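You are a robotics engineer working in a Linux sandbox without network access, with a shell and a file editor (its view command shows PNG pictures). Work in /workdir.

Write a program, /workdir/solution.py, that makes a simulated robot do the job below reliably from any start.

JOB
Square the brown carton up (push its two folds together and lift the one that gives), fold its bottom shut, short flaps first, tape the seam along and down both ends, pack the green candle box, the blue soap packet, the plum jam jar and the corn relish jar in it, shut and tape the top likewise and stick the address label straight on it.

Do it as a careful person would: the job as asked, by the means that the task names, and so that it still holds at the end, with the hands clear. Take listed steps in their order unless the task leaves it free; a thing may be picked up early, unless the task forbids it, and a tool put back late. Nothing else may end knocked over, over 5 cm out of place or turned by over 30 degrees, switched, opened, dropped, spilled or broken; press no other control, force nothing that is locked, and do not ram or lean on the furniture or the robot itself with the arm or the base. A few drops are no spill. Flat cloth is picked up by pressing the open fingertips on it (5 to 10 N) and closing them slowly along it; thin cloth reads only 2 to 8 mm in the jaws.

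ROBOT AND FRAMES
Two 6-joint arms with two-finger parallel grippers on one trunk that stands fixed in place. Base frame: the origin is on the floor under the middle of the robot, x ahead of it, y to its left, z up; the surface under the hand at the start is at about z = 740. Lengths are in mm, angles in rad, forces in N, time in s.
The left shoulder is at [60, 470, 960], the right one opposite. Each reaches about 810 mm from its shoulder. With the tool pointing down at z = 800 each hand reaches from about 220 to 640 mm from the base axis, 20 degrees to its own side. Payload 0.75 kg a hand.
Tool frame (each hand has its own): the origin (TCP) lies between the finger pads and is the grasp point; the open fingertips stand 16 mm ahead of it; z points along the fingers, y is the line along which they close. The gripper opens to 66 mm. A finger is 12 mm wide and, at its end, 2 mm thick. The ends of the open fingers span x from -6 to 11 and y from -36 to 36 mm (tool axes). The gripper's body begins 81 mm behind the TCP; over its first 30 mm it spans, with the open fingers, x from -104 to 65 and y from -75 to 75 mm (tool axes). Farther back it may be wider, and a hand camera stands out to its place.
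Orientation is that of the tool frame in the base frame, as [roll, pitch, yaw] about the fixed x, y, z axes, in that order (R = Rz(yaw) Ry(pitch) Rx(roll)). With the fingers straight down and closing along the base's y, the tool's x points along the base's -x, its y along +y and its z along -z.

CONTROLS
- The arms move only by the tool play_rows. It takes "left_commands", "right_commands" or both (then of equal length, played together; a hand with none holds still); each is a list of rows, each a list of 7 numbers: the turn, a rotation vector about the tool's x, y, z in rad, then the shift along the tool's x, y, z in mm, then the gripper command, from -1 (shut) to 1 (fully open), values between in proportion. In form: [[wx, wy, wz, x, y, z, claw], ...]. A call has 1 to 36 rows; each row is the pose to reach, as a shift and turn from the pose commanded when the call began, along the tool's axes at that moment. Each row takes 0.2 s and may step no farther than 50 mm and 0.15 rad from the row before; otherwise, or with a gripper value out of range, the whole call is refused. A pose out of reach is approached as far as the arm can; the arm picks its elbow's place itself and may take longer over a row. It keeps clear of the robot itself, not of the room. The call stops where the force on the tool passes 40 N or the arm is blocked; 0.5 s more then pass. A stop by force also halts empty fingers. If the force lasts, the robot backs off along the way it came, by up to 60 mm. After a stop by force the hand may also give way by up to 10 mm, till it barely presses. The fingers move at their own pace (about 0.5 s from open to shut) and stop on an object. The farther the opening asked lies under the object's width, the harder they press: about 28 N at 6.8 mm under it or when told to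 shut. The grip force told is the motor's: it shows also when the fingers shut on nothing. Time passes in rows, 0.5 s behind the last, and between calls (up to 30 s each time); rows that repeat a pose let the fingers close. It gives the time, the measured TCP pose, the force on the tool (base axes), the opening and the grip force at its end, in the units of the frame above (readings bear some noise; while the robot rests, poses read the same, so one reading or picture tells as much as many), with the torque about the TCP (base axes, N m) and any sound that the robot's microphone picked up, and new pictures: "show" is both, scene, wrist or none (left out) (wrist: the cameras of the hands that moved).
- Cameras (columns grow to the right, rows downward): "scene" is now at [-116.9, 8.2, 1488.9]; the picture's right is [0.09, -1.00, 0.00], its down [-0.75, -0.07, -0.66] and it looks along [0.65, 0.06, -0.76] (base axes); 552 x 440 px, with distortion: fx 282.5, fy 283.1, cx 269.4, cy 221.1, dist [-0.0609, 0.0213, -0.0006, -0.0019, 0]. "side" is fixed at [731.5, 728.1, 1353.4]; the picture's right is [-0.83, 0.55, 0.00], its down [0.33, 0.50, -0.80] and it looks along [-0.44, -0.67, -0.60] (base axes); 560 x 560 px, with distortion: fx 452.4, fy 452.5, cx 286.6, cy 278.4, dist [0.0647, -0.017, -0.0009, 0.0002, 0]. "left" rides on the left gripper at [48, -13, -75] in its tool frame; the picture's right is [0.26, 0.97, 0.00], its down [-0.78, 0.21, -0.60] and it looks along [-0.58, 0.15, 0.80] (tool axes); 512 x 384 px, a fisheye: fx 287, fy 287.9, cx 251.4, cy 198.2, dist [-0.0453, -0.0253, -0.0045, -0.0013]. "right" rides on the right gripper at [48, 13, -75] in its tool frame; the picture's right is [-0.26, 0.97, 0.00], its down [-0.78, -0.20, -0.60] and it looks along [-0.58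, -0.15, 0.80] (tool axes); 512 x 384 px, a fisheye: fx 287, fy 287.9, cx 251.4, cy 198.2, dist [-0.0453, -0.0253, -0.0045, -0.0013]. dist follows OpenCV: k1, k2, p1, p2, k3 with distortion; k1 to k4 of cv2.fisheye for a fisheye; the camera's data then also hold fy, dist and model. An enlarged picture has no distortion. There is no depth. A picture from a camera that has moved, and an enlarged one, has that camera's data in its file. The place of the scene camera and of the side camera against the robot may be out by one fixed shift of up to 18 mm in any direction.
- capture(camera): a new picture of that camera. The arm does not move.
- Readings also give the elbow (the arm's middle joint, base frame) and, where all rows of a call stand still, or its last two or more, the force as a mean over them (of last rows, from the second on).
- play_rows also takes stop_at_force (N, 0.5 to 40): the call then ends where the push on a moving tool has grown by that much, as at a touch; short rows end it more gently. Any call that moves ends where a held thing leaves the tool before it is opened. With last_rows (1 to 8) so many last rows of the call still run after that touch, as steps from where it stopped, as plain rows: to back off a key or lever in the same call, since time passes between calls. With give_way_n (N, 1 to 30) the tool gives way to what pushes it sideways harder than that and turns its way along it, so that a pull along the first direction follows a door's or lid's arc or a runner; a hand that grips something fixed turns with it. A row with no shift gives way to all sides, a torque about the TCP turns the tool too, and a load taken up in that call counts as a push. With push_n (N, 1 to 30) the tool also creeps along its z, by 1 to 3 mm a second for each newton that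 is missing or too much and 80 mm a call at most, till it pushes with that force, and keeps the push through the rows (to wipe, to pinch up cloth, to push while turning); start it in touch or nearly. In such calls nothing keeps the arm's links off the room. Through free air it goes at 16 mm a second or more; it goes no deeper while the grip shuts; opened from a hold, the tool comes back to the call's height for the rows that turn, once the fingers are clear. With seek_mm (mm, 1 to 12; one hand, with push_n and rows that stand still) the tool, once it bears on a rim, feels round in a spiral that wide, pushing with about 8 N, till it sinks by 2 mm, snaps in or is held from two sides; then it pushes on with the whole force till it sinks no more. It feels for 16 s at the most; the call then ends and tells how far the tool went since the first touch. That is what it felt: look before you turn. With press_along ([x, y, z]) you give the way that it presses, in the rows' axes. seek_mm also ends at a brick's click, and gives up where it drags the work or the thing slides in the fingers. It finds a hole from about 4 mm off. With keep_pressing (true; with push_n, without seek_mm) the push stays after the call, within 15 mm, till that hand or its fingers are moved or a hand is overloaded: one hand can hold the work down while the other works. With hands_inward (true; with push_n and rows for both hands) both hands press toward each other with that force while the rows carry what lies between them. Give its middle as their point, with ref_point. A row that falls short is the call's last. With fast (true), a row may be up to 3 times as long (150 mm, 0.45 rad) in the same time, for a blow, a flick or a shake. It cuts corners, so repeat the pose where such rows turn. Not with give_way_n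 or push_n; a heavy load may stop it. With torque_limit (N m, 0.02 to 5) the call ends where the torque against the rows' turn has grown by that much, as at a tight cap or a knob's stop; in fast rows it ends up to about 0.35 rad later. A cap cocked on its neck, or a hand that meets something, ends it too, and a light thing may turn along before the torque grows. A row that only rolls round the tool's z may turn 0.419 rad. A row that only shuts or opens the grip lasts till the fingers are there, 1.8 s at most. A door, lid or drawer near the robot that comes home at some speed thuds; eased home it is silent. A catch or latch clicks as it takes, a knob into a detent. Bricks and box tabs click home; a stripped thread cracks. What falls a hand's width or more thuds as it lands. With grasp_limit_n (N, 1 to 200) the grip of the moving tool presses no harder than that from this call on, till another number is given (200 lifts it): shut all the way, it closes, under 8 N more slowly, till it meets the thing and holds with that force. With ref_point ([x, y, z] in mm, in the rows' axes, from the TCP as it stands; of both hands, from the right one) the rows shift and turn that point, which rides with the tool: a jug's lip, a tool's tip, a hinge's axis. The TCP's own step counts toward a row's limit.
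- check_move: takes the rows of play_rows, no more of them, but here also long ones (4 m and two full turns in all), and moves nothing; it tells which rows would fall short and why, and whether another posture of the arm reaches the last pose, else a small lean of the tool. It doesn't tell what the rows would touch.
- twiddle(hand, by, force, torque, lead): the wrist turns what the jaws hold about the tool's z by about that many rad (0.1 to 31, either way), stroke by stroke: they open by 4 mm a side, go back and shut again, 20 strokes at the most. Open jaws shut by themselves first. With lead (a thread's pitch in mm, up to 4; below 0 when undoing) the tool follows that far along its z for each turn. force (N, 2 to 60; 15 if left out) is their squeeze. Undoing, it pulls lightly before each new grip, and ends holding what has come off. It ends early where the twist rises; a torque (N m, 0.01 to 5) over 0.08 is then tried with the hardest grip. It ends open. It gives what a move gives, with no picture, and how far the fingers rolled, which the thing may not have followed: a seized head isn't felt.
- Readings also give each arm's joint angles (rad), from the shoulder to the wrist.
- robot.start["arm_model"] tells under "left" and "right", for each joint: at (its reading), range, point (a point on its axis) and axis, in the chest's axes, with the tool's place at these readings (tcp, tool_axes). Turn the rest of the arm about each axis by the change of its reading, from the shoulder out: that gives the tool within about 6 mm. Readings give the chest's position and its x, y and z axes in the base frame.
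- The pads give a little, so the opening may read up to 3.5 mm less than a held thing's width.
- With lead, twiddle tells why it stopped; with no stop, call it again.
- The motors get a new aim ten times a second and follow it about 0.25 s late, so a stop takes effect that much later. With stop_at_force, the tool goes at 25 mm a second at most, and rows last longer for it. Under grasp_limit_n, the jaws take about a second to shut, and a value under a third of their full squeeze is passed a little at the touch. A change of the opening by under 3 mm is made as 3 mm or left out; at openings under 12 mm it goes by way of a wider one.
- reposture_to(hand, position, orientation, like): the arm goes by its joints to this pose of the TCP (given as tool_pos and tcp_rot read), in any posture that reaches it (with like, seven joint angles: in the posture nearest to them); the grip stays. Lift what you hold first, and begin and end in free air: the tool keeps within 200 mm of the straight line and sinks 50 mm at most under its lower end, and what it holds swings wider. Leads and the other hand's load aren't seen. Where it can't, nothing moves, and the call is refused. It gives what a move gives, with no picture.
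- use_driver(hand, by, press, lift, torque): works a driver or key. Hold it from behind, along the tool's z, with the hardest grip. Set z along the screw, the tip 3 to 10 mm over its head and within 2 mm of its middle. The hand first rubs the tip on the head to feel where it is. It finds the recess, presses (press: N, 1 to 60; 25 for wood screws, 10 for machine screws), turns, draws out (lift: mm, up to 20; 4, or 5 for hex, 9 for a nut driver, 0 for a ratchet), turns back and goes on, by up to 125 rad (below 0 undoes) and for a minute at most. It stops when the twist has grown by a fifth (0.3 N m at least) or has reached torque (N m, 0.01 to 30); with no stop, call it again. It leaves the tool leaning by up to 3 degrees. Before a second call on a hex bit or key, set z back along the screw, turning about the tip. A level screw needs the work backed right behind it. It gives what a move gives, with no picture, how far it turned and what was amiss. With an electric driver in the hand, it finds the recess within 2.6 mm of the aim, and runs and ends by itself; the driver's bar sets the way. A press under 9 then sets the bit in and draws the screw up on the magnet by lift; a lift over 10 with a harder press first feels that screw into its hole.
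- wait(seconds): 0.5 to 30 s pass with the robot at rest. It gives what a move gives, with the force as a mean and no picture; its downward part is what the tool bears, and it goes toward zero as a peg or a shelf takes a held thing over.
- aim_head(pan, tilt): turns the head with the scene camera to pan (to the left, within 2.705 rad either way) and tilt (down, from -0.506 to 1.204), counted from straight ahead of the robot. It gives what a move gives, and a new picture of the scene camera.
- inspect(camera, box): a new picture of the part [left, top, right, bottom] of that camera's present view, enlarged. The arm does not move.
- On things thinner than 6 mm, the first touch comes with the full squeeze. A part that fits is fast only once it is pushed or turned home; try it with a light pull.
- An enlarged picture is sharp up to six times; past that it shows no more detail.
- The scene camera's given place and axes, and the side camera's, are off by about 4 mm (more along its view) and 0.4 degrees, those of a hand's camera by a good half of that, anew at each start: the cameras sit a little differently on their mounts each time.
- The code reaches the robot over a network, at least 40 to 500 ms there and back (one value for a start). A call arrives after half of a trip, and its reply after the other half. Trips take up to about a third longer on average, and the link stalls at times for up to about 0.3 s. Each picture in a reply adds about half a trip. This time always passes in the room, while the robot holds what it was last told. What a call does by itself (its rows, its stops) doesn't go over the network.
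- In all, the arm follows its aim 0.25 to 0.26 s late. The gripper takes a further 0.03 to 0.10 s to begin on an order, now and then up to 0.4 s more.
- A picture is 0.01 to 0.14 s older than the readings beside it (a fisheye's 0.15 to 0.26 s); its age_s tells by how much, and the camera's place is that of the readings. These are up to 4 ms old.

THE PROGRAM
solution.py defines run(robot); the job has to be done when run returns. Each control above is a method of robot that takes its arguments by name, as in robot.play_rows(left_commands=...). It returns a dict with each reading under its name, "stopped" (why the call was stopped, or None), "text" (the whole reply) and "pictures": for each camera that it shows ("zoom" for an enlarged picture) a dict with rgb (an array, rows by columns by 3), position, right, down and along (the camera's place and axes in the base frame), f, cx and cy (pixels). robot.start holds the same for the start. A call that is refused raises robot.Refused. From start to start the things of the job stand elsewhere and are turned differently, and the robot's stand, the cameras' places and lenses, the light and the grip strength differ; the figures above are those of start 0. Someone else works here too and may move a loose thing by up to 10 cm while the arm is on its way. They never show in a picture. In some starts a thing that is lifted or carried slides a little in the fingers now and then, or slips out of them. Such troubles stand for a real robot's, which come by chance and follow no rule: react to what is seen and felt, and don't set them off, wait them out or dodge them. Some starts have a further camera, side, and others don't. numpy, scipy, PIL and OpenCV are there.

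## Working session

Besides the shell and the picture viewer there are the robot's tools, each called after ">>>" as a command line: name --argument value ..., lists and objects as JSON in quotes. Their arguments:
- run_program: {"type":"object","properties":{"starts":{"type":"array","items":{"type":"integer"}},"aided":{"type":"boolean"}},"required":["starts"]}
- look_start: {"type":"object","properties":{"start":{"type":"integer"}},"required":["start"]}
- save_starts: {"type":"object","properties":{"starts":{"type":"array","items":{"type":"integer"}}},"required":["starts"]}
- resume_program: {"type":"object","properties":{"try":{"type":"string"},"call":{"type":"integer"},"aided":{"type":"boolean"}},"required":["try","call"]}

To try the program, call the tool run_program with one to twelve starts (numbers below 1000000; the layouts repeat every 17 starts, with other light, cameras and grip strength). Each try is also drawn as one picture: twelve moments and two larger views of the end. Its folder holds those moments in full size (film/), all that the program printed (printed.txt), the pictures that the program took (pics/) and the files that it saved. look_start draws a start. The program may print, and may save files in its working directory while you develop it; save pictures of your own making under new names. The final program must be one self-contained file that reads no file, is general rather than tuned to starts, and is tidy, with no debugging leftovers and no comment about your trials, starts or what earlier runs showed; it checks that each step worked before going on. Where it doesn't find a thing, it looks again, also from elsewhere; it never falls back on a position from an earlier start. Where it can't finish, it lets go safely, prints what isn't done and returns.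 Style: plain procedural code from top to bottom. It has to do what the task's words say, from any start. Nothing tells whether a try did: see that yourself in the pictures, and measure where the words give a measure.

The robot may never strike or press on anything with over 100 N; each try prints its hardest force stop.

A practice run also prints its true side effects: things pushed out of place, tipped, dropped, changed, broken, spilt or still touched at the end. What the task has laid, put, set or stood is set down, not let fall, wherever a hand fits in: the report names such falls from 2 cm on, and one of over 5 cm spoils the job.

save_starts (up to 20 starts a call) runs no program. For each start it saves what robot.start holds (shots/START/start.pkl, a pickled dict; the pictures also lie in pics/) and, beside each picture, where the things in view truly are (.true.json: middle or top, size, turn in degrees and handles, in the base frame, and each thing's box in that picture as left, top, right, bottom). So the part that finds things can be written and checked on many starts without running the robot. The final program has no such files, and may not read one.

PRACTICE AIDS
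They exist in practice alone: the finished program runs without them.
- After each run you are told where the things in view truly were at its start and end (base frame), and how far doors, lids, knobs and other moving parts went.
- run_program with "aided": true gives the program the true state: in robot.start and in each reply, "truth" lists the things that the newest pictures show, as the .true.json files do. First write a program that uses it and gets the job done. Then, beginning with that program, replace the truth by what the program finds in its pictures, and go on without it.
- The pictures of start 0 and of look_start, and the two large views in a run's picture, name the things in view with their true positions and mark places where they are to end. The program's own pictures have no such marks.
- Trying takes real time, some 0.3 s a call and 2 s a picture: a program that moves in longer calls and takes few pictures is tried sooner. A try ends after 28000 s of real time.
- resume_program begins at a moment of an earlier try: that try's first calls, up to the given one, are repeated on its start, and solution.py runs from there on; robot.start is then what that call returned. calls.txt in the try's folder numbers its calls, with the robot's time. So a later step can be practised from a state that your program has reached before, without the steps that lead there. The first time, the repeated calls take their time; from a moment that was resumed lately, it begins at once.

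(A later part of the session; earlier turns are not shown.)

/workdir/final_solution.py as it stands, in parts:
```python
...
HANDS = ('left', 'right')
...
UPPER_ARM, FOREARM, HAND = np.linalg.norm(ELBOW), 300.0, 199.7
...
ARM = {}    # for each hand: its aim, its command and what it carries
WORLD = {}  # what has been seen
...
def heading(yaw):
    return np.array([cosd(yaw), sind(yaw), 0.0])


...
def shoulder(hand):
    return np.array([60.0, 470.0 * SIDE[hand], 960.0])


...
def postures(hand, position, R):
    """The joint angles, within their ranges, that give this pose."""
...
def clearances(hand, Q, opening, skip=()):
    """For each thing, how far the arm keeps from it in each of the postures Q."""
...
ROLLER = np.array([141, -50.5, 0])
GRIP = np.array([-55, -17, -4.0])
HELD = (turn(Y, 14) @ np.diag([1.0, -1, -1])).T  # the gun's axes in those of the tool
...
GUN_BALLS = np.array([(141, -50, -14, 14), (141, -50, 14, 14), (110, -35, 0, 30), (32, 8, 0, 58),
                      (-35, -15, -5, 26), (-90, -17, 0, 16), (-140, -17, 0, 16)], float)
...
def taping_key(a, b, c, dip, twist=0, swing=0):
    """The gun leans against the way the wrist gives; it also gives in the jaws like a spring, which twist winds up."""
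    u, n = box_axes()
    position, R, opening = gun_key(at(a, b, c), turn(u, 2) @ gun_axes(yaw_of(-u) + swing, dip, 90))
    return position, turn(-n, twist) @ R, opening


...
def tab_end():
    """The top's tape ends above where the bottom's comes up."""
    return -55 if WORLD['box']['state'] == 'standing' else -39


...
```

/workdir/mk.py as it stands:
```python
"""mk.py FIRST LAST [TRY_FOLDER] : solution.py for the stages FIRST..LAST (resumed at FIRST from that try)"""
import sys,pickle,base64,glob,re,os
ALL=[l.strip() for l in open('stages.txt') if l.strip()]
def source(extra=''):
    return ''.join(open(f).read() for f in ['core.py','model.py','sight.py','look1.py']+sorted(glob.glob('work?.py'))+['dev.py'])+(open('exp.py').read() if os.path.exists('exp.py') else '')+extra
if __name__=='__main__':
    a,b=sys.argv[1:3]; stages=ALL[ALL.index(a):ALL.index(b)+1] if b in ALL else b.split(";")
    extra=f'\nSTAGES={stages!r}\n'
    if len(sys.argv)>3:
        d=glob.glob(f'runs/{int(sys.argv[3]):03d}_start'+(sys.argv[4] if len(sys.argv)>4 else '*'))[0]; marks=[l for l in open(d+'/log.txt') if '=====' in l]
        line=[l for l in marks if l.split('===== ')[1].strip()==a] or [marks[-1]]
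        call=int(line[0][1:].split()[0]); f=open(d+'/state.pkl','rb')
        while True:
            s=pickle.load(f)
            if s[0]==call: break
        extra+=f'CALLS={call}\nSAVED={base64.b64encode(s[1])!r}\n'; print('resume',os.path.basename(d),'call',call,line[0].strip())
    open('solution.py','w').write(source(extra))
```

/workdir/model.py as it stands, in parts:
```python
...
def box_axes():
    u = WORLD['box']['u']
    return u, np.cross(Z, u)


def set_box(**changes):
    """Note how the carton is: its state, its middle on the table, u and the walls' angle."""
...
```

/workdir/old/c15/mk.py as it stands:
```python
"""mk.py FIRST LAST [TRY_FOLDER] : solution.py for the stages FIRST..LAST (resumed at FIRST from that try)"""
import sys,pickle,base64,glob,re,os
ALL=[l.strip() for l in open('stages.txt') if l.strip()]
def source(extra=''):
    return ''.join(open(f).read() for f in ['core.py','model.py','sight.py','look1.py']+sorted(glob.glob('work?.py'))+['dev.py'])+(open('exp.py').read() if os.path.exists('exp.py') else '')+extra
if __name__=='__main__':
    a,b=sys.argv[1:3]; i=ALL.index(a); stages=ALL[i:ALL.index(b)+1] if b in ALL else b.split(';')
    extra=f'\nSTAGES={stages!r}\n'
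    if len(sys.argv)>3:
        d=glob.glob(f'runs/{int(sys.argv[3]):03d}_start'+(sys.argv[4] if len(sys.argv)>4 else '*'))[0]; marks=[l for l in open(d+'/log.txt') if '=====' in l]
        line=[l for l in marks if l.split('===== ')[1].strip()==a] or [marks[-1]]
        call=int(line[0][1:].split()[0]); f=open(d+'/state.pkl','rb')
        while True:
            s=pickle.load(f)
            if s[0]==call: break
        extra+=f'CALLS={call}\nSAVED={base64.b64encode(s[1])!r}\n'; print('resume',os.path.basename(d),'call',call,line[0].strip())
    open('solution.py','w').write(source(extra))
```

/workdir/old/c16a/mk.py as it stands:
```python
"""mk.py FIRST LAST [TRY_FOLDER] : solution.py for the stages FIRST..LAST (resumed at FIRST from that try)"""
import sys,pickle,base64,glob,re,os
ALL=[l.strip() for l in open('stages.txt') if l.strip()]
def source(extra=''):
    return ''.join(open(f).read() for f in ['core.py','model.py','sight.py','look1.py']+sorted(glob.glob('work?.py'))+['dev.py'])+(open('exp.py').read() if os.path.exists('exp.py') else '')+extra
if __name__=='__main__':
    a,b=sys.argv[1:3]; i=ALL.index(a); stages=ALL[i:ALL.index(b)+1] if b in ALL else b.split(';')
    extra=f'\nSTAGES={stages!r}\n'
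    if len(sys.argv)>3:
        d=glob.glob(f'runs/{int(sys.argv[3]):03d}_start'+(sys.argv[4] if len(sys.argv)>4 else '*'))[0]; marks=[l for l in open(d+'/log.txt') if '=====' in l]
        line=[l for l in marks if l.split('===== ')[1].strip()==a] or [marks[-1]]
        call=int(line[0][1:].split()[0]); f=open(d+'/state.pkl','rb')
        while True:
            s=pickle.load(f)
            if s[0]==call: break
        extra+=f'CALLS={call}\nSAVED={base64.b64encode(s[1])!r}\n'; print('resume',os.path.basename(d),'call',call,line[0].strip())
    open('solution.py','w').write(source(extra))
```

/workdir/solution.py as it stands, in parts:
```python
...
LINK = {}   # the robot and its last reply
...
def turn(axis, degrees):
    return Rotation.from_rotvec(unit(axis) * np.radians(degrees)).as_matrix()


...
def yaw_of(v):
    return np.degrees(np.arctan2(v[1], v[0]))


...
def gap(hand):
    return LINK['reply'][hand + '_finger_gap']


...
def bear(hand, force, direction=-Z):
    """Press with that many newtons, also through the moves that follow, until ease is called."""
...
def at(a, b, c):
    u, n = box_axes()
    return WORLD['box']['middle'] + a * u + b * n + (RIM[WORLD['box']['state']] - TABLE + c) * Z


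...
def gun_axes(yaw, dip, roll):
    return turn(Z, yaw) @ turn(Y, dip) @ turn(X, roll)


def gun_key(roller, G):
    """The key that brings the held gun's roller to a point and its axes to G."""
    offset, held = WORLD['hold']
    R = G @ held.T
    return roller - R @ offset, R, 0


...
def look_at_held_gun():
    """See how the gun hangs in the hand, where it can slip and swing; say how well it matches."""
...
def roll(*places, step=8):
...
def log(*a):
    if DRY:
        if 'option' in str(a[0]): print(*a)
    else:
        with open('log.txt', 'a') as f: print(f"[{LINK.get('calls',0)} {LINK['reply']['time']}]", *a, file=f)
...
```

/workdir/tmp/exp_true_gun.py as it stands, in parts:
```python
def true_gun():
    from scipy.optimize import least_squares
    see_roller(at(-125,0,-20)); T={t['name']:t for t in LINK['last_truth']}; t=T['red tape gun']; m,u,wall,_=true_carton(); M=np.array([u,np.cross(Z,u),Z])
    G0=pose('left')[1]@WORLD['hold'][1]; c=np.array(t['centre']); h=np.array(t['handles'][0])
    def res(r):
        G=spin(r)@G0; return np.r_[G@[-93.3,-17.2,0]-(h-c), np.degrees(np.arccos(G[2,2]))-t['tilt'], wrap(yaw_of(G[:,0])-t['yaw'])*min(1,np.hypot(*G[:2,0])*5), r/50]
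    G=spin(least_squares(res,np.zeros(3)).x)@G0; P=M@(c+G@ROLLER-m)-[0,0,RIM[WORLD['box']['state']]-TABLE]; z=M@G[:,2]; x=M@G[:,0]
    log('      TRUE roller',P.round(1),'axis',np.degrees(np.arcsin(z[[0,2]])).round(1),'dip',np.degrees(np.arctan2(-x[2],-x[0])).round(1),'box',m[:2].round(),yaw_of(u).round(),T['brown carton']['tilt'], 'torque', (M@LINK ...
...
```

View /workdir/tmp/m.png

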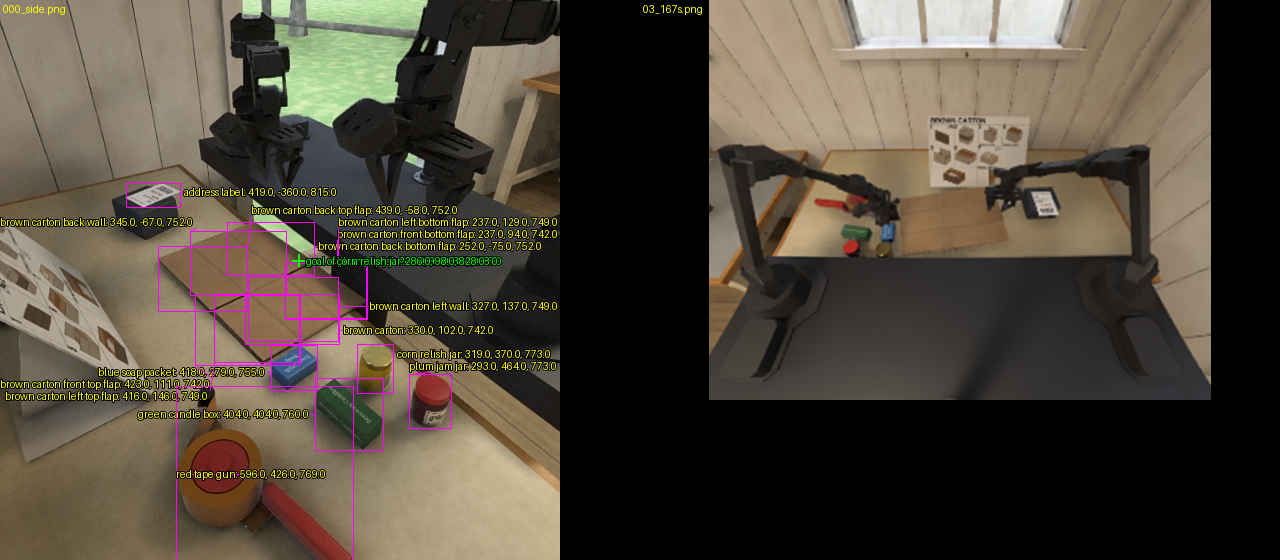

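```bash
cd /workdir && export OMP_NUM_THREADS=1 && head -12 model.py && cat > tmp/dip.py <<'E'
import sys; sys.path.insert(0,'/workdir')
import mk, numpy as np
exec(compile(mk.source(),'sol','exec'))
np.set_printoptions(precision=2, suppress=True, linewidth=200)
WORLD.update(blocks={}, things={})
WORLD['hold'] = HELD @ (ROLLER - GRIP), HELD
for h in HANDS: ARM[h]={'load':None,'q':np.zeros(6),'aim':(0,0,0)}
for state,mid,yaw in (('standing',(365,5),33),('standing',(385,5),45),('upright',(365,5),43),('upright',(385,5),50)):
    set_box(state=state,middle=np.array([*mid,740.]),u=heading(yaw),wall=90,folds=[90]*4)
    print(state,mid,yaw)
    u,n=box_axes()
    for a,c,dip in [(0,0,82),(150,-35,0)]+[(-135,tab_end(),d) for d in (87,110,120,130,140,150)]:
        k=taping_key(a,5,c,dip,0,7 if a<0 else 0)
        for q in postures('left',*k[:2]):
            if q[4]>0: continue
            ARM['left']['load']=None; ch=clearances('left',q,22,('arm',))
            ARM['left']['load']=np.c_[(GUN_BALLS[:, :3] - GRIP) @ HELD.T, GUN_BALLS[:, 3]]; cg=clearances('left',q,22,('arm',))
            w=k[0]-HAND*k[1][:,2]
            print('  ',a,dip,'tcp',k[0].round(),'wrist',w.round(),'r',np.linalg.norm((w-shoulder('left'))[:2]).round(),q,'stand',ch['stand'].round(),cg['stand'].round(),'table',cg['table'].round())
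E
python3 tmp/dip.py; cat tmp/exp_true_gun.py
```

```text
# --------------------------------------------------------------- the carton
# Carton axes: u runs along the long walls (away from the right arm), n across them
# (toward the left arm). A point (a, b, c) is counted from the middle of the upper opening.

LONG, SHORT, HIGH, FLAP, CARD = 240.0, 170.0, 101.0, 85.0, 3.5
RIM = {'standing': TABLE + FLAP + HIGH + 1, 'upright': TABLE + HIGH + 2}
GOODS = {'green candle box': (100, 40, 40), 'blue soap packet': (70, 45, 30),
         'plum jam jar': (52, 52, 67), 'corn relish jar': (52, 52, 67)}


standing (365, 5) 33
   0 82 tcp [ 363.   -3. 1125.] wrist [ 251.  157. 1084.] r 367.0 [ 1.02  0.18  1.95  0.09 -0.77  0.07] stand [210.] [164.] table [173.]
   150 0 tcp [655. 193. 925.] wrist [509. 329. 932.] r 471.0 [ 0.3   0.76  1.55 -0.63 -0.82  2.01] stand [165.] [165.] table [112.]
   -135 87 tcp [ 238.  -88. 1069.] wrist [ 110.   60. 1028.] r 413.0 [ 1.45  0.41  1.81  0.69 -1.03 -0.49] stand [142.] [37.] table [118.]
   -135 110 tcp [ 179. -136. 1044.] wrist [  67.   25. 1005.] r 446.0 [ 1.56  0.54  1.67  0.71 -1.01 -0.92] stand [121.] [29.] table [117.]
   -135 120 tcp [ 157. -154. 1024.] wrist [ 50.  12. 989.] r 459.0 [ 1.59  0.61  1.62  0.71 -1.   -1.09] stand [106.] [24.] table [117.]
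   -135 130 tcp [ 138. -169. 1000.] wrist [ 36.   1. 970.] r 470.0 [ 1.62  0.68  1.56  0.72 -0.99 -1.26] stand [77.] [11.] table [116.]
   -135 140 tcp [ 122. -181.  971.] wrist [ 25.  -8. 947.] r 479.0 [ 1.64  0.75  1.51  0.72 -0.98 -1.42] stand [45.] [-9.] table [99.]
   -135 150 tcp [ 110. -189.  940.] wrist [ 17. -13. 923.] r 485.0 [ 1.66  0.82  1.47  0.72 -0.96 -1.58] stand [12.] [-31.] table [77.]
standing (385, 5) 45
   0 82 tcp [ 385.   -3. 1125.] wrist [ 242.  130. 1084.] r 386.0 [ 1.08  0.24  1.87  0.45 -0.81 -0.25] stand [208.] [179.] table [173.]
   150 0 tcp [630. 250. 925.] wrist [459. 352. 932.] r 416.0 [ 0.29  0.64  1.82 -0.33 -0.88  1.77] stand [180.] [180.] table [112.]
   -135 87 tcp [ 280. -113. 1069.] wrist [ 124.    6. 1028.] r 469.0 [ 1.43  0.57  1.54  0.91 -1.06 -0.72] stand [145.] [69.] table [118.]
   -135 110 tcp [ 233. -171. 1044.] wrist [  89.  -38. 1005.] r 509.0 [ 1.51  0.72  1.33  0.94 -1.   -1.17] stand [121.] [54.] table [117.]
   -135 120 tcp [ 215. -193. 1024.] wrist [ 76. -54. 989.] r 524.0 [ 1.54  0.8   1.24  0.95 -0.98 -1.36] stand [106.] [35.] table [117.]
   -135 130 tcp [ 199. -212. 1000.] wrist [ 65. -67. 970.] r 537.0 [ 1.56  0.88  1.15  0.96 -0.95 -1.55] stand [77.] [15.] table [116.]
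   -135 140 tcp [ 186. -227.  971.] wrist [ 55. -78. 947.] r 548.0 [ 1.58  0.96  1.08  0.98 -0.92 -1.73] stand [45.] [-6.] table [99.]
   -135 150 tcp [ 176. -238.  940.] wrist [ 49. -85. 923.] r 555.0 [ 1.59  1.04  1.01  1.   -0.89 -1.9 ] stand [12.] [-27.] table [77.]
upright (365, 5) 43
   0 82 tcp [ 365.   -3. 1041.] wrist [ 227.  135. 1000.] r 374.0 [ 1.11  0.38  2.    0.37 -1.05 -0.11] stand [123.] [119.] table [89.]
   150 0 tcp [618. 241. 841.] wrist [451. 350. 848.] r 409.0 [ 0.3   0.86  1.79 -0.32 -1.06  1.71] stand [153.] [153.] table [28.]
   -135 87 tcp [ 256. -109. 1001.] wrist [105.  15. 960.] r 457.0 [ 1.47  0.67  1.63  0.85 -1.18 -0.56] stand [74.] [19.] table [50.]
   -135 110 tcp [ 207. -166.  976.] wrist [ 68. -28. 937.] r 498.0 [ 1.55  0.82  1.41  0.87 -1.12 -1.02] stand [53.] [-19.] table [49.]
   -135 120 tcp [ 188. -187.  956.] wrist [ 54. -43. 921.] r 513.0 [ 1.58  0.9   1.31  0.88 -1.08 -1.21] stand [38.] [-37.] table [49.]
   -135 130 tcp [ 171. -205.  932.] wrist [ 42. -56. 902.] r 527.0 [ 1.6   0.98  1.21  0.89 -1.05 -1.4 ] stand [9.] [-57.] table [48.]
   -135 140 tcp [ 158. -220.  903.] wrist [ 33. -66. 879.] r 537.0 [ 1.62  1.07  1.11  0.91 -1.01 -1.59] stand [-23.] [-67.] table [31.]
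   -135 150 tcp [ 148. -231.  872.] wrist [ 26. -73. 855.] r 545.0 [ 1.63  1.16  1.02  0.92 -0.97 -1.77] stand [-56.] [-70.] table [9.]
upright (385, 5) 50
   0 82 tcp [ 386.   -3. 1041.] wrist [ 232.  117. 1000.] r 393.0 [ 1.12  0.42  1.92  0.51 -1.06 -0.23] stand [124.] [124.] table [89.]
   150 0 tcp [608. 270. 841.] wrist [428. 357. 848.] r 385.0 [ 0.3   0.82  1.89 -0.17 -1.11  1.63] stand [157.] [157.] table [28.]
   -135 87 tcp [ 290. -121. 1001.] wrist [125. -17. 960.] r 491.0 [ 1.44  0.76  1.45  0.95 -1.18 -0.68] stand [79.] [42.] table [50.]
   -135 110 tcp [ 249. -184.  976.] wrist [ 94. -64. 937.] r 535.0 [ 1.51  0.93  1.17  0.97 -1.09 -1.17] stand [54.] [6.] table [49.]
   -135 120 tcp [ 233. -207.  956.] wrist [ 82. -81. 921.] r 551.0 [ 1.53  1.03  1.04  1.   -1.05 -1.38] stand [38.] [-10.] table [49.]
   -135 130 tcp [ 219. -227.  932.] wrist [ 72. -95. 902.] r 565.0 [ 1.55  1.13  0.9   1.03 -1.   -1.6 ] stand [9.] [-20.] table [48.]

def true_gun():
    from scipy.optimize import least_squares
    see_roller(at(-125,0,-20)); T={t['name']:t for t in LINK['last_truth']}; t=T['red tape gun']; m,u,wall,_=true_carton(); M=np.array([u,np.cross(Z,u),Z])
    G0=pose('left')[1]@WORLD['hold'][1]; c=np.array(t['centre']); h=np.array(t['handles'][0])
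    def res(r):
        G=spin(r)@G0; return np.r_[G@[-93.3,-17.2,0]-(h-c), np.degrees(np.arccos(G[2,2]))-t['tilt'], wrap(yaw_of(G[:,0])-t['yaw'])*min(1,np.hypot(*G[:2,0])*5), r/50]
    G=spin(least_squares(res,np.zeros(3)).x)@G0; P=M@(c+G@ROLLER-m)-[0,0,RIM[WORLD['box']['state']]-TABLE]; z=M@G[:,2]; x=M@G[:,0]
    log('      TRUE roller',P.round(1),'axis',np.degrees(np.arcsin(z[[0,2]])).round(1),'dip',np.degrees(np.arctan2(-x[2],-x[0])).round(1),'box',m[:2].round(),yaw_of(u).round(),T['brown carton']['tilt'], 'torque', (M@LINK['reply']['left_wrist_torque']*100).round())
def exp():
    roll((40, 170, 50, 85), (-120, 120, 50, 90), (-165, 20, 25, 90), step=25)
    bear('right', 21)
    aim_gun(-165, 3, -20, 87)
    c=tab_end(); SW=7
    roll((-158, 3, c, 87, 0, SW), (-140, 3, c, 87, 0, SW)); true_gun(); free=gap('left')
    for twist in range(3, 22, 3):
        roll((-127, 3, c, 87, twist, SW), step=4); true_gun()
        if gap('left') > free + 0.7: break
    for c in (-40,-27,-15,-5):
        roll((-127, 3, c, 87, twist, SW), step=4); true_gun()
    roll((-128, 3, 7, 87), (-116, 5, 24, 86), step=4); true_gun()
    log(tape_lies(look_at_carton(),[(-LONG/2-CARD,c) for c in (-10,-30,-50)]))
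```

```bash
cd /workdir && export OMP_NUM_THREADS=1 && sed -n '1,/^def exp/p' tmp/exp_true_gun.py | head -n -1 > exp.py && cat >> exp.py <<'E'
def taping_key(a, b, c, dip, twist=0, swing=0):
    u, n = box_axes()
    position, R, opening = gun_key(at(a, b, c), turn(u, 2) @ gun_axes(yaw_of(-u) + swing, dip, 90))
    return position, R @ turn(Z, twist), opening
def exp():
    bear('right', 21)
    c=tab_end(); SW=7; log('grip', LINK['reply']['left_finger_force'])
    roll((-158, 5, c, 87, 0, SW), (-143, 5, c, 87, 0, SW)); true_gun(); free=gap('left'); left=99
    for twist in range(4, 45, 4):
        if 'rip' in roll((-127, 5, c, 87, twist, SW), step=4): left=min(left,1)
        true_gun(); left-=1
        if left<0: break
    for c in (-40,-27,-15,-5):
        roll((-127, 5, c, 87, twist, SW), step=4); true_gun()
    roll((-128, 5, 7, 87, 0, SW), (-116, 5, 24, 86), step=4); true_gun()
    look_at_held_gun()
E
cat mk.py | head -50; python3 mk.py 'tape_near_end()' 'exp()' 102 89; grep -n "^STAGES\|^CALLS" solution.py | cut -c1-200
```

```text
"""mk.py FIRST LAST [TRY_FOLDER] : solution.py for the stages FIRST..LAST (resumed at FIRST from that try)"""
import sys,pickle,base64,glob,re,os
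ALL=[l.strip() for l in open('stages.txt') if l.strip()]
def source(extra=''):
    return ''.join(open(f).read() for f in ['core.py','model.py','sight.py','look1.py']+sorted(glob.glob('work?.py'))+['dev.py'])+(open('exp.py').read() if os.path.exists('exp.py') else '')+extra
if __name__=='__main__':
    a,b=sys.argv[1:3]; stages=ALL[ALL.index(a):ALL.index(b)+1] if b in ALL else b.split(";")
    extra=f'\nSTAGES={stages!r}\n'
    if len(sys.argv)>3:
        d=glob.glob(f'runs/{int(sys.argv[3]):03d}_start'+(sys.argv[4] if len(sys.argv)>4 else '*'))[0]; marks=[l for l in open(d+'/log.txt') if '=====' in l]
        line=[l for l in marks if l.split('===== ')[1].strip()==a] or [marks[-1]]
        call=int(line[0][1:].split()[0]); f=open(d+'/state.pkl','rb')
        while True:
            s=pickle.load(f)
            if s[0]==call: break
        extra+=f'CALLS={call}\nSAVED={base64.b64encode(s[1])!r}\n'; print('resume',os.path.basename(d),'call',call,line[0].strip())
    open('solution.py','w').write(source(extra))
resume 102_start89 call 204 [204 428.1] ===== tape_near_end()
2463:STAGES=['exp()']
2464:CALLS=204
```

>>> resume_program --try "102_start89" --call 204 --aided true

```text
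start 89: the program ran to its end; ended at 455 s after 25 calls; force stops 0; side effects: farm carton back bottom is still touched; farm carton front bottom is still touched; farm tape gun is still touched; picture: runs/104_start89/film.png
truly, at the start (base frame, mm): brown carton middle [339.0, 39.0, 742.0], turned -77.0 degrees; green candle box middle [309.0, 364.0, 760.0], turned -99.0 degrees; brown carton inside top [296.0, 29.0, 828.0], turned -77.0 degrees; blue soap packet middle [314.0, 245.0, 755.0], turned 4.0 degrees; plum jam jar middle [228.0, 348.0, 773.0], turned 45.0 degrees; corn relish jar middle [223.0, 235.0, 773.0], turned -61.0 degrees; address label middle [408.0, -361.0, 815.0], turned -88.0 degrees; red tape gun middle [451.0, 422.0, 769.0], turned -97.0 degrees; brown carton back bottom flap middle [286.0, -148.0, 752.0], turned to 0.0 degrees (shut 90.0, open 0.0); brown carton front bottom flap middle [248.0, 17.0, 742.0], turned to 0.0 degrees (shut 90.0, open 0.0); brown carton back wall middle [378.0, -127.0, 752.0], turned to 178.0 degrees (shut 90.0, open 0.0); brown carton left bottom flap middle [244.0, 53.0, 749.0], turned to 0.0 degrees (shut 90.0, open 0.0); brown carton left wall middle [331.0, 73.0, 749.0], turned to 2.0 degrees (shut 90.0, open 0.0); brown carton back top flap middle [469.0, -105.0, 752.0], turned to 0.0 degrees (shut 90.0, open 0.0); brown carton front top flap middle [431.0, 60.0, 742.0], turned to 0.0 degrees (shut 90.0, open 0.0); brown carton left top flap middle [419.0, 93.0, 749.0], turned to 0.0 degrees (shut 90.0, open 0.0)
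truly, at the end (base frame, mm): brown carton middle [327.0, 79.0, 876.0], turned -146.0 degrees; green candle box middle [309.0, 364.0, 760.0], turned -99.0 degrees; brown carton inside top [375.0, 6.0, 921.0], turned -146.0 degrees; blue soap packet middle [314.0, 245.0, 755.0], turned 4.0 degrees; plum jam jar middle [228.0, 348.0, 773.0], turned 45.0 degrees; corn relish jar middle [223.0, 235.0, 773.0], turned -61.0 degrees; address label middle [408.0, -361.0, 815.0], turned -88.0 degrees; brown carton left bottom flap middle [439.0, 50.0, 923.0], turned to 90.3 degrees (shut 90.0, open 0.0); brown carton back bottom flap middle [397.0, -32.0, 927.0], turned to 89.5 degrees (shut 90.0, open 0.0); brown carton front bottom flap middle [351.0, 43.0, 927.0], turned to 90.3 degrees (shut 90.0, open 0.0); red tape gun middle [243.0, -81.0, 1098.0], turned -165.0 degrees; brown carton left wall middle [476.0, 73.0, 876.0], turned to 89.0 degrees (shut 90.0, open 0.0); brown carton back wall middle [421.0, -68.0, 876.0], turned to 91.0 degrees (shut 90.0, open 0.0); brown carton right bottom flap middle [309.0, -38.0, 921.0], turned to 93.4 degrees (shut 90.0, open 0.0); brown carton left top flap middle [476.0, 73.0, 787.0], turned to 0.2 degrees (shut 90.0, open 0.0); brown carton right wall middle [272.0, -62.0, 876.0], turned to 89.0 degrees (shut 90.0, open 0.0)
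truly, parts that move: brown carton back bottom flap turns from 90 (shut) to 0 (open) degrees: 0 at the start, -11.2 to 90.1 on the way, 89.5 at the end; brown carton front bottom flap turns from 90 (shut) to 0 (open) degrees: 0 at the start, -1.7 to 90.3 on the way, 90.3 at the end; brown carton back wall turns from 90 (shut) to 0 (open) degrees: 178 at the start, 45 to 178 on the way, 91 at the end; brown carton left bottom flap turns from 90 (shut) to 0 (open) degrees: 0 at the start, 0 to 168.6 on the way, 90.3 at the end; brown carton left wall turns from 90 (shut) to 0 (open) degrees: 2 at the start, 2 to 135 on the way, 89 at the end; brown carton back top flap turns from 90 (shut) to 0 (open) degrees: 0 at the start, -0.3 to 1.3 on the way, 0.1 at the end; brown carton front top flap turns from 90 (shut) to 0 (open) degrees: 0 at the start, 0 to 3.3 on the way, 2.2 at the end; brown carton left top flap turns from 90 (shut) to 0 (open) degrees: 0 at the start, 0 to 0.2 on the way, 0.2 at the end
done 452.3
```

```bash
cd /workdir && cut -c1-170 runs/104_start89/log.txt | sed 's/  */ /g'
```

```text
[204 428.5] ===== exp()
[206 430.9] grip 22.0
[207 433.1] roller [-140. 3. -53.] lag [-2, 1, -2] F [3, 5, 6] 21.8 
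[208 433.1] TRUE roller [-140.9 7.5 -184. ] axis [-8.5 2. ] dip 87.2 box [374. 6.] 34.0 90 torque [ -9. -10. 10.]
[209 435.4] roller [-126. 4. -51.] lag [6, 0, -3] F [6, 5, 7] 22.4 
[210 435.4] TRUE roller [-137.2 4.8 -183.2] axis [-5.2 1.5] dip 85.8 box [374. 6.] 34.0 90 torque [-5. 54. 12.]
[211 437.1] roller [-112. 6. -48.] lag [5, 0, -4] F [5, 3, 6] 23.4 
[212 437.1] TRUE roller [-139.3 6.1 -184.7] axis [-6.4 1.8] dip 85.0 box [374. 6.] 34.0 90 torque [-10. 55. -2.]
[213 437.1] !! ['heard: rip']
[213 438.7] roller [-100. 9. -44.] lag [5, -1, -4] F [5, 3, 6] 24.6 heard: rip
[214 438.7] TRUE roller [-135.8 4.1 -184.2] axis [-4.6 1.4] dip 85.8 box [374. 6.] 34.0 90 torque [-5. 70. -5.]
[215 440.3] roller [-89. 10. -40.] lag [5, -1, -4] F [6, 5, 7] 25.6 
[216 440.3] TRUE roller [-137. 4.7 -185.3] axis [-6.3 1.5] dip 85.6 box [374. 6.] 34.0 90 torque [-19. 74. 0.]
[217 442.5] roller [-88. 10. -26.] lag [5, 0, -4] F [5, 0, 8] 25.6 
[218 442.5] TRUE roller [-138.5 5. -170.7] axis [-6.1 1.7] dip 85.0 box [374. 6.] 34.0 90 torque [-18. 64. 4.]
[219 442.5] !! ['heard: rip']
[219 444.7] roller [-87. 11. -11.] lag [4, -1, -5] F [4, 0, 7] 25.6 heard: rip
[220 444.7] TRUE roller [-138.3 7.2 -155.7] axis [-9.7 1.8] dip 84.9 box [374. 6.] 34.0 90 torque [-12. 67. 4.]
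[221 444.7] !! ['heard: rip']
[221 446.7] roller [-86. 11. 0.] lag [3, 0, -4] F [3, 1, 8] 25.9 heard: rip
[222 446.7] TRUE roller [-139.2 6.6 -145. ] axis [-8.6 2. ] dip 84.5 box [374. 6.] 34.0 90 torque [-15. 67. 9.]
[223 448.8] roller [-82. 10. 16.] lag [4, -1, -9] F [3, 0, 6] 25.9 
[224 448.8] TRUE roller [-132. 4.4 -128.7] axis [-8.1 1.1] dip 86.5 box [374. 6.] 34.0 90 torque [-12. 18. 3.]
[225 452.3] roller [-115. 3. 28.] lag [1, 0, -4] F [2, 6, 5] 21.8 
[226 452.3] TRUE roller [-116.8 2.8 -109.1] axis [1.8 1.2] dip 86.1 box [374. 6.] 34.0 90 torque [-12. -7. 9.]
[227 452.3] held [ 4. -1. -0. 0. -3. -0.] m 0.68 roller [-118. 4. 25.] err c [-6. 10. -2.] h [-6. 9. -2.]
[227 452.3] ===== end
[227 452.3] END
[228 452.3] true [374. 6.] yaw 34 wall 89 bbf=90 fbf=90 lbf=90 rbf=93
[229 452.3] true [374. 6.] yaw 34 wall 89 bbf=90 fbf=90 lbf=90 rbf=93
```

```bash
cd /workdir; cat > tmp/fe2.py <<'E'
import sys,re,glob
sq=lambda s: re.sub(r'\[ ','[',re.sub(' +',' ',s)).replace('. ',' ').replace('.]',']')
for run in map(int,sys.argv[1:]):
  for d in sorted(glob.glob(f'/workdir/runs/{run:03d}_start*')):
    start=int(d.split('start')[1]); L=open(d+'/log.txt').read().split('\n')
    for i,l in enumerate(L):
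        if '===== tape_far_end' in l:
            j=[k for k in range(i+1,len(L)) if '=====' in L[k] or 'TROUBLE' in L[k]][0]
            fin=[m for m in L[i:] if '   tape [' in m]
            s=''
            for m in L[i+4:j]:
                if ' look ' in m: s+=' |'
                if '  roller' in m:
                    g=float(m.split(']')[-1].split()[0]); lag=int(m.split('lag [')[1].split(',')[0])
                    if lag<-4 or 'heard' in m: s+=f" {-lag}"+('^%.0f'%(g-21.6) if g>23 else '')+'r'*m.count('rip')+'S'*m.count('snap')
            print(run,start,'up' if '#' in l else 'st',sq(fin[1].split('tape')[1]) if fin else '',s)
E
python3 tmp/fe2.py 102
```

```text
102 101 st  [21 19 20]  | 6 19r 19 19 19 18rr 7^2S
102 101 up  [20 20 19]  | 24r 24 22r 7^2rSS
102 76 st  [21 21 20]  | 22r 22 21rr 9^2S
102 76 up  [20 19 18]  | 5 21r 21 21r 6^2rrSS
102 78 st  [22 20 20]  | 2r 26r 26 25r 25 22rr 13^2S
102 78 up  [19 19 18]  | 5 22r 22 22 22 22r 15^2rrS
102 80 st  [22 21 21]  | 6 18r 19 17 19 18rr 11^2S
102 80 up  [19 19 18]  | 9 16r 21 16 21 21rr 14^2rS
102 87 st  [22 20 20]  | 19r 19 18 19 18r 8^2S
102 87 up  [21 20 20]  | 12 21r 21 20 21 21rr 9^3rrSSS
102 88 st  [19 18 18]  | 22r 22 21 21 20rr 10^2S
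102 88 up  [19 18 19]  | 23r 19^2 18^2 19^2r 18^2rS 7^3S
102 89 st  [21 20 18]  5 | 5 15^3rr 15^4 11^4 14^5 10^5 | 0^4S -2r | 16^3r 16^5r 7^5 15^5 12^5 9^5 -2^3S
102 89 st  [20 19 18]  | 2r 16^3rr 15^3 10^4 | 23^5r 21^5 22^5r 22^5 22^5 22^5 14^5 | 26^5r 26^5 25^6 25^6 26^6r 26^6 17^6 15^6 0^4S
102 89 st  [19 19 17]  6 | 7 12^3r 13^4 8^4 13^5 9^5 | 24^5r 24^5 23^6 23^6 22^6r 22^6 14^6 | 26^6r 26^6 24^6 25^6 23^7r 25^7 17^7 15^7
102 90 st  [19 18 19]  | 13^2r 14^3r 8^3 15^4 10^4 | 17^4r 22^5 12^5rr 22^6 8^6 20^6 9^6 19^6 14^6 | 17^6r 27^6 17^6 27^6 16^6r 27^6 21^6 17^6
102 91 st  [18 18 19]  | 2r 21r 21 21 20 19rr 12^2S
102 91 st  [18 18 18]  | 21r 20 20rr 12^2S
102 91 up  [19 18 18]  | 14 19r 22 18 22 22rr 13^2rS
102 92 st  [20 21 19]  | 8 18r 19 18 20 19rr 12^2S
102 92 up  [20 19 19]  | 21r 21 21 21 21rr 11^2S
102 94 st  [20 19 19]  | 11r 17r 17 16rr 10^2S
102 94 up  [21 20 19]  | 18r 18 17r 8^2rrS
```

```bash
cd /workdir && awk '/===== seal2/{f=1} f' runs/102_start90/log.txt | grep -v -e 'saw [csjr]' | cut -c1-230 | sed 's/  */ /g' | head -60; grep -E "TROUBLE|=====" runs/102_start90/log.txt | cut -c1-250 | head -12; grep -A8 "===== turn_for_taping" runs/102_start90/log.txt | cut -c1-150
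```

```text
[567 1165.7] ===== seal2
[567 1165.7] ===== shut_top()
[567 1165.7] shut_top left option 1/8 margin 0.64 q4 0.72 elbow 1.20 {}
[568 1169.3] shut_top right option 3/8 margin 0.70 q4 0.42 elbow 1.67 {}
[570 1176.6] look [377. -5.] yaw 51 wall 92 m 0.87 err [ 3. -1. 1. 1.] btf=-42 ftf=-43
[573 1185.8] short flaps l: e=[ 3. -2. 6.3] F=[ 0. -2. 6.] gap=0 r: e=[2.9 3.7 4.3] F=[2. 4. 6.] gap=66
[574 1185.8] true [376. -3.] yaw 51 wall 91 ftf=-43 ltf=105 rtf=104
[576 1193.9] shut_top right option 0/1 margin 0.20 q4 0.67 elbow 0.51 {'arm': 7}
[578 1201.0] look [377. -4.] yaw 51 wall 92 m 0.85 err [ 2. -2. -0. 1.] btf=-42 ftf=-43 rtf=104
[584 1215.7] back flap l: e=[ 2. -2.7 5.1] F=[ 0. -2. 6.] gap=0 r: e=[ 0.4 3. 12. ] F=[ 0. -1. 7.] gap=0
[585 1215.7] true [376. -2.] yaw 51 wall 91 btf=86 ftf=-43 ltf=90 rtf=104
[586 1219.1] shut_top left option 1/8 margin 0.39 q4 0.18 elbow 1.73 {}
[588 1226.3] look [377. -4.] yaw 50 wall 93 m 0.85 err [ 2. -2. -1. 1.] btf=87 ftf=-43 ltf=90 rtf=90
[592 1238.9] folded l: e=[ 2.8 0.2 11.3] F=[-3. 2. 8.] gap=0 r: e=[ 0.2 3.3 10.6] F=[1. 0. 6.] gap=0
[593 1238.9] true [377. -2.] yaw 51 wall 91 btf=88 ftf=90 ltf=90 rtf=90
[597 1246.2] holding l: e=[ 2.9 -0. 11.2] F=[-2. 1. 9.] gap=0 r: e=[ 4.4 -0.8 14. ] F=[8. 5. 7.] gap=66
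[599 1248.4] look [377. -4.] yaw 50 wall 92 m 0.84 err [ 1. -2. -1. 1.] btf=88 ftf=90 ltf=90 rtf=90
[599 1248.4] marks [9700. 9413. 7909.]
[599 1248.4] ===== bring_gun() #
[599 1248.4] ===== take_gun() #
[599 1248.4] take_gun left option 0/4 margin 0.17 q4 0.73 elbow 1.13 {}
[602 1255.5] saw tape [464. 430. -87.] m 0.75 err [ 9. -8. 1.]
[610 1274.8] gun up l: e=[-2.1 4.8 -4.9] F=[ 0. 0. -8.] gap=22 r: e=[ 4.2 -0.8 13.9] F=[ 8. 3. 10.] gap=66
[611 1281.2] roller [-159. 16. 18.] lag [4, 2, 8] F [-5, -6, 3] 21.8 
[616 1286.5] held [ 0. 7. 1. -6. -5. 1.] m 0.75 roller [-153. -6. -33.] err c [ 2. -2. -4.] h [ 3. -3. -4.]
[617 1286.5] !! ['stopped in row 2 (left hand): the arm was blocked; the commanded pose is now the measured one']
[617 1288.9] TROUBLE stopped in row 2 (left hand): the arm was blocked; the commanded pose is now the measured one seal:2275 tape_seam:1852 g:2415 bring_gun:1722 aim_gun:1685 move:282 play:275
[622 1294.6] !! ['stopped in row 5 (left hand): the arm was blocked; the commanded pose is now the measured one']
[625 1298.7] !! ['stopped in row 5 (left hand): the arm was blocked; the commanded pose is now the measured one']
[628 1302.8] !! ['stopped in row 5 (left hand): the arm was blocked; the commanded pose is now the measured one']
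[636 1319.5] !! ["left hand out of reach, approached as far as the arm can: row 17 (row 17: the arm can't take that pose from this posture; short by 19.0 mm and 0.087 rad)"]
[638 1330.3] marks [5338. 5604. 3901.]
[639 1330.3] look [376. -3.] yaw 50 wall 93 m 0.79 err [ 3. 3. -1. 5.] 
[640 1330.3] saw tape [968. 316. -87.] m 0.00 err [732. 579. 15.]
[641 1330.3] saw tape [576. 792. -16.] m 0.12 err [ 340. 1055. 86.]
[642 1330.3] saw tape [366. 803. -20.] m 0.13 err [ 130. 1066. 82.]
[642 1330.3] TROUBLE the red tape gun is not to be seen look_again:2251 look_at_goods:1068 look_for:1057
[649 1344.5] marks [5275. 5569. 3902.]
[650 1344.5] look [376. -3.] yaw 50 wall 92 m 0.77 err [ 4. 3. -1. 5.] 
[651 1344.5] saw tape [968. 316. -87.] m 0.00 err [732. 579. 15.]
[652 1344.5] saw tape [510. 809. -9.] m 0.15 err [ 274. 1072. -87.]
[653 1344.5] saw tape [360. 803. -20.] m 0.16 err [ 124. 1066. 82.]
[653 1344.5] TROUBLE the red tape gun is not to be seen look_again:2251 look_at_goods:1068 look_for:1057
[660 1358.7] marks [5297. 5592. 3913.]
[661 1358.7] look [377. -3.] yaw 50 wall 92 m 0.78 err [ 4. 3. -1. 5.] 
[662 1358.7] saw tape [968. 316. -87.] m 0.00 err [732. 579. 15.]
[663 1358.7] saw tape [573. 793. -16.] m 0.14 err [ 337. 1056. 86.]
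[664 1358.7] saw tape [416. 832. -1.] m 0.20 err [ 180. 1095. -79.]
[664 1358.7] TROUBLE the red tape gun is not to be seen look_again:2251 look_at_goods:1068 look_for:1057
[670 1372.8] TROUBLE given up
[670 1372.8] END
[671 1372.8] true [373. -6.] yaw 51 wall 88 
[672 1372.8] true [373. -6.] yaw 51 wall 88 
[0 0.0] ===== survey
[8 4.5] ===== calibrate
[49 109.9] ===== open_carton
[49 109.9] ===== free_carton()
[79 156.1] ===== square_up()
[131 236.6] ===== stand_up()
[155 285.2] ===== fold_bottom_short_flaps
[170 320.6] TROUBLE stopped in row 1 (right hand): the force on the tool passed its limit at 45 N (the readings are from after the stop); the commanded pose is now the measured one fold_bottom_short_flaps:1489 settle:315 play:275
[220 439.8] ===== turn_for_taping
[231 460.6] ===== seal
[231 460.6] ===== fold_long_flaps()
[245 493.9] ===== bring_gun()
[220 439.8] ===== turn_for_taping
[220 439.8]    option: yaw 42
[220 439.8]    turn_for_taping left option 0/12 margin 0.47 q4 1.52 elbow 0.88 {}
[222 446.9] look [361.  19.] yaw 28 wall 89 m 0.85 err [-1. -1. -1.  1.] lbf=92 rbf=96
[231 460.6] look [363.   5.] yaw 46 wall 88 m 0.81 err [ 0. -1. -0.  1.] lbf=92 rbf=96
[231 460.6] ===== seal
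[231 460.6] ===== fold_long_flaps()
[231 460.6]    fold_long_flaps left option 1/8 margin 0.97 q4 0.35 elbow 1.67 {}
[232 467.8]    fold_long_flaps right option 0/1 margin 0.45 q4 0.71 elbow 0.81 {}
--
[454 918.2] ===== turn_for_taping2
[454 918.2]    option: yaw 48
[454 918.2]    turn_for_taping2 left option 0/12 margin 0.68 q4 1.26 elbow 0.99 {}
[456 926.3] !! ["left hand out of reach, approached as far as the arm can: row 4 (row 4: the arm can't take that pose from this posture; short by 16.0
[457 928.5] !! ["left hand out of reach, approached as far as the arm can: row 2 (row 2: the arm can't take that pose from this posture; short by 9.0 
[459 936.6] look [368.  -4.] yaw 24 wall 92 m 0.86 err [ 2. -1. -0.  0.] 
[469 951.5] look [366.   4.] yaw 52 wall 92 m 0.90 err [ 2. -1.  0.  1.] 
[469 951.5] ===== spread_flaps
[469 951.5]    spread_flaps left option 1/6 margin 0.90 q4 0.45 elbow 1.45 {}
```

```bash
cd /workdir && grep -n "^def " work1.py && sed -n '/^def taping_yaw/,$p' work1.py | head -190
```

```text
8:def left_fold(wall, share):
15:def left_fold_keys(walls, share, swing, tilt, offset):
26:def right_fold_keys(walls, share, offset, flip):
50:def fold_path(hand, walls, way):
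58:def fold_ways():
71:def press_folds(force):
76:def span():
80:def leave_folds():
87:def free_carton():
115:def lift_fold(ways, walls, height):
151:def catch_fold(ways, walls):
163:def square_up():
207:def upper_wall():
214:def carrying_keys(slant, offset, delay, flip):
234:def stand_up():
277:def open_carton():
291:def front_wall():
297:def draw_into_place(yaw):
318:def release_flap():
323:def turn_for_taping():
339:def squaring_keys(lean):
357:def creasing_keys(end, first, last, roll, flip):
372:def crease(hand, end, first, last=170):
382:def fold_bottom_short_flaps():
411:def long_flap_keys(side, a, first, R):
416:def front_flap_options(first):
421:def back_flap_keys(first):
429:def hold_seam(keys):
443:def hold_taped_seam():
449:def fold_long_flaps():
```

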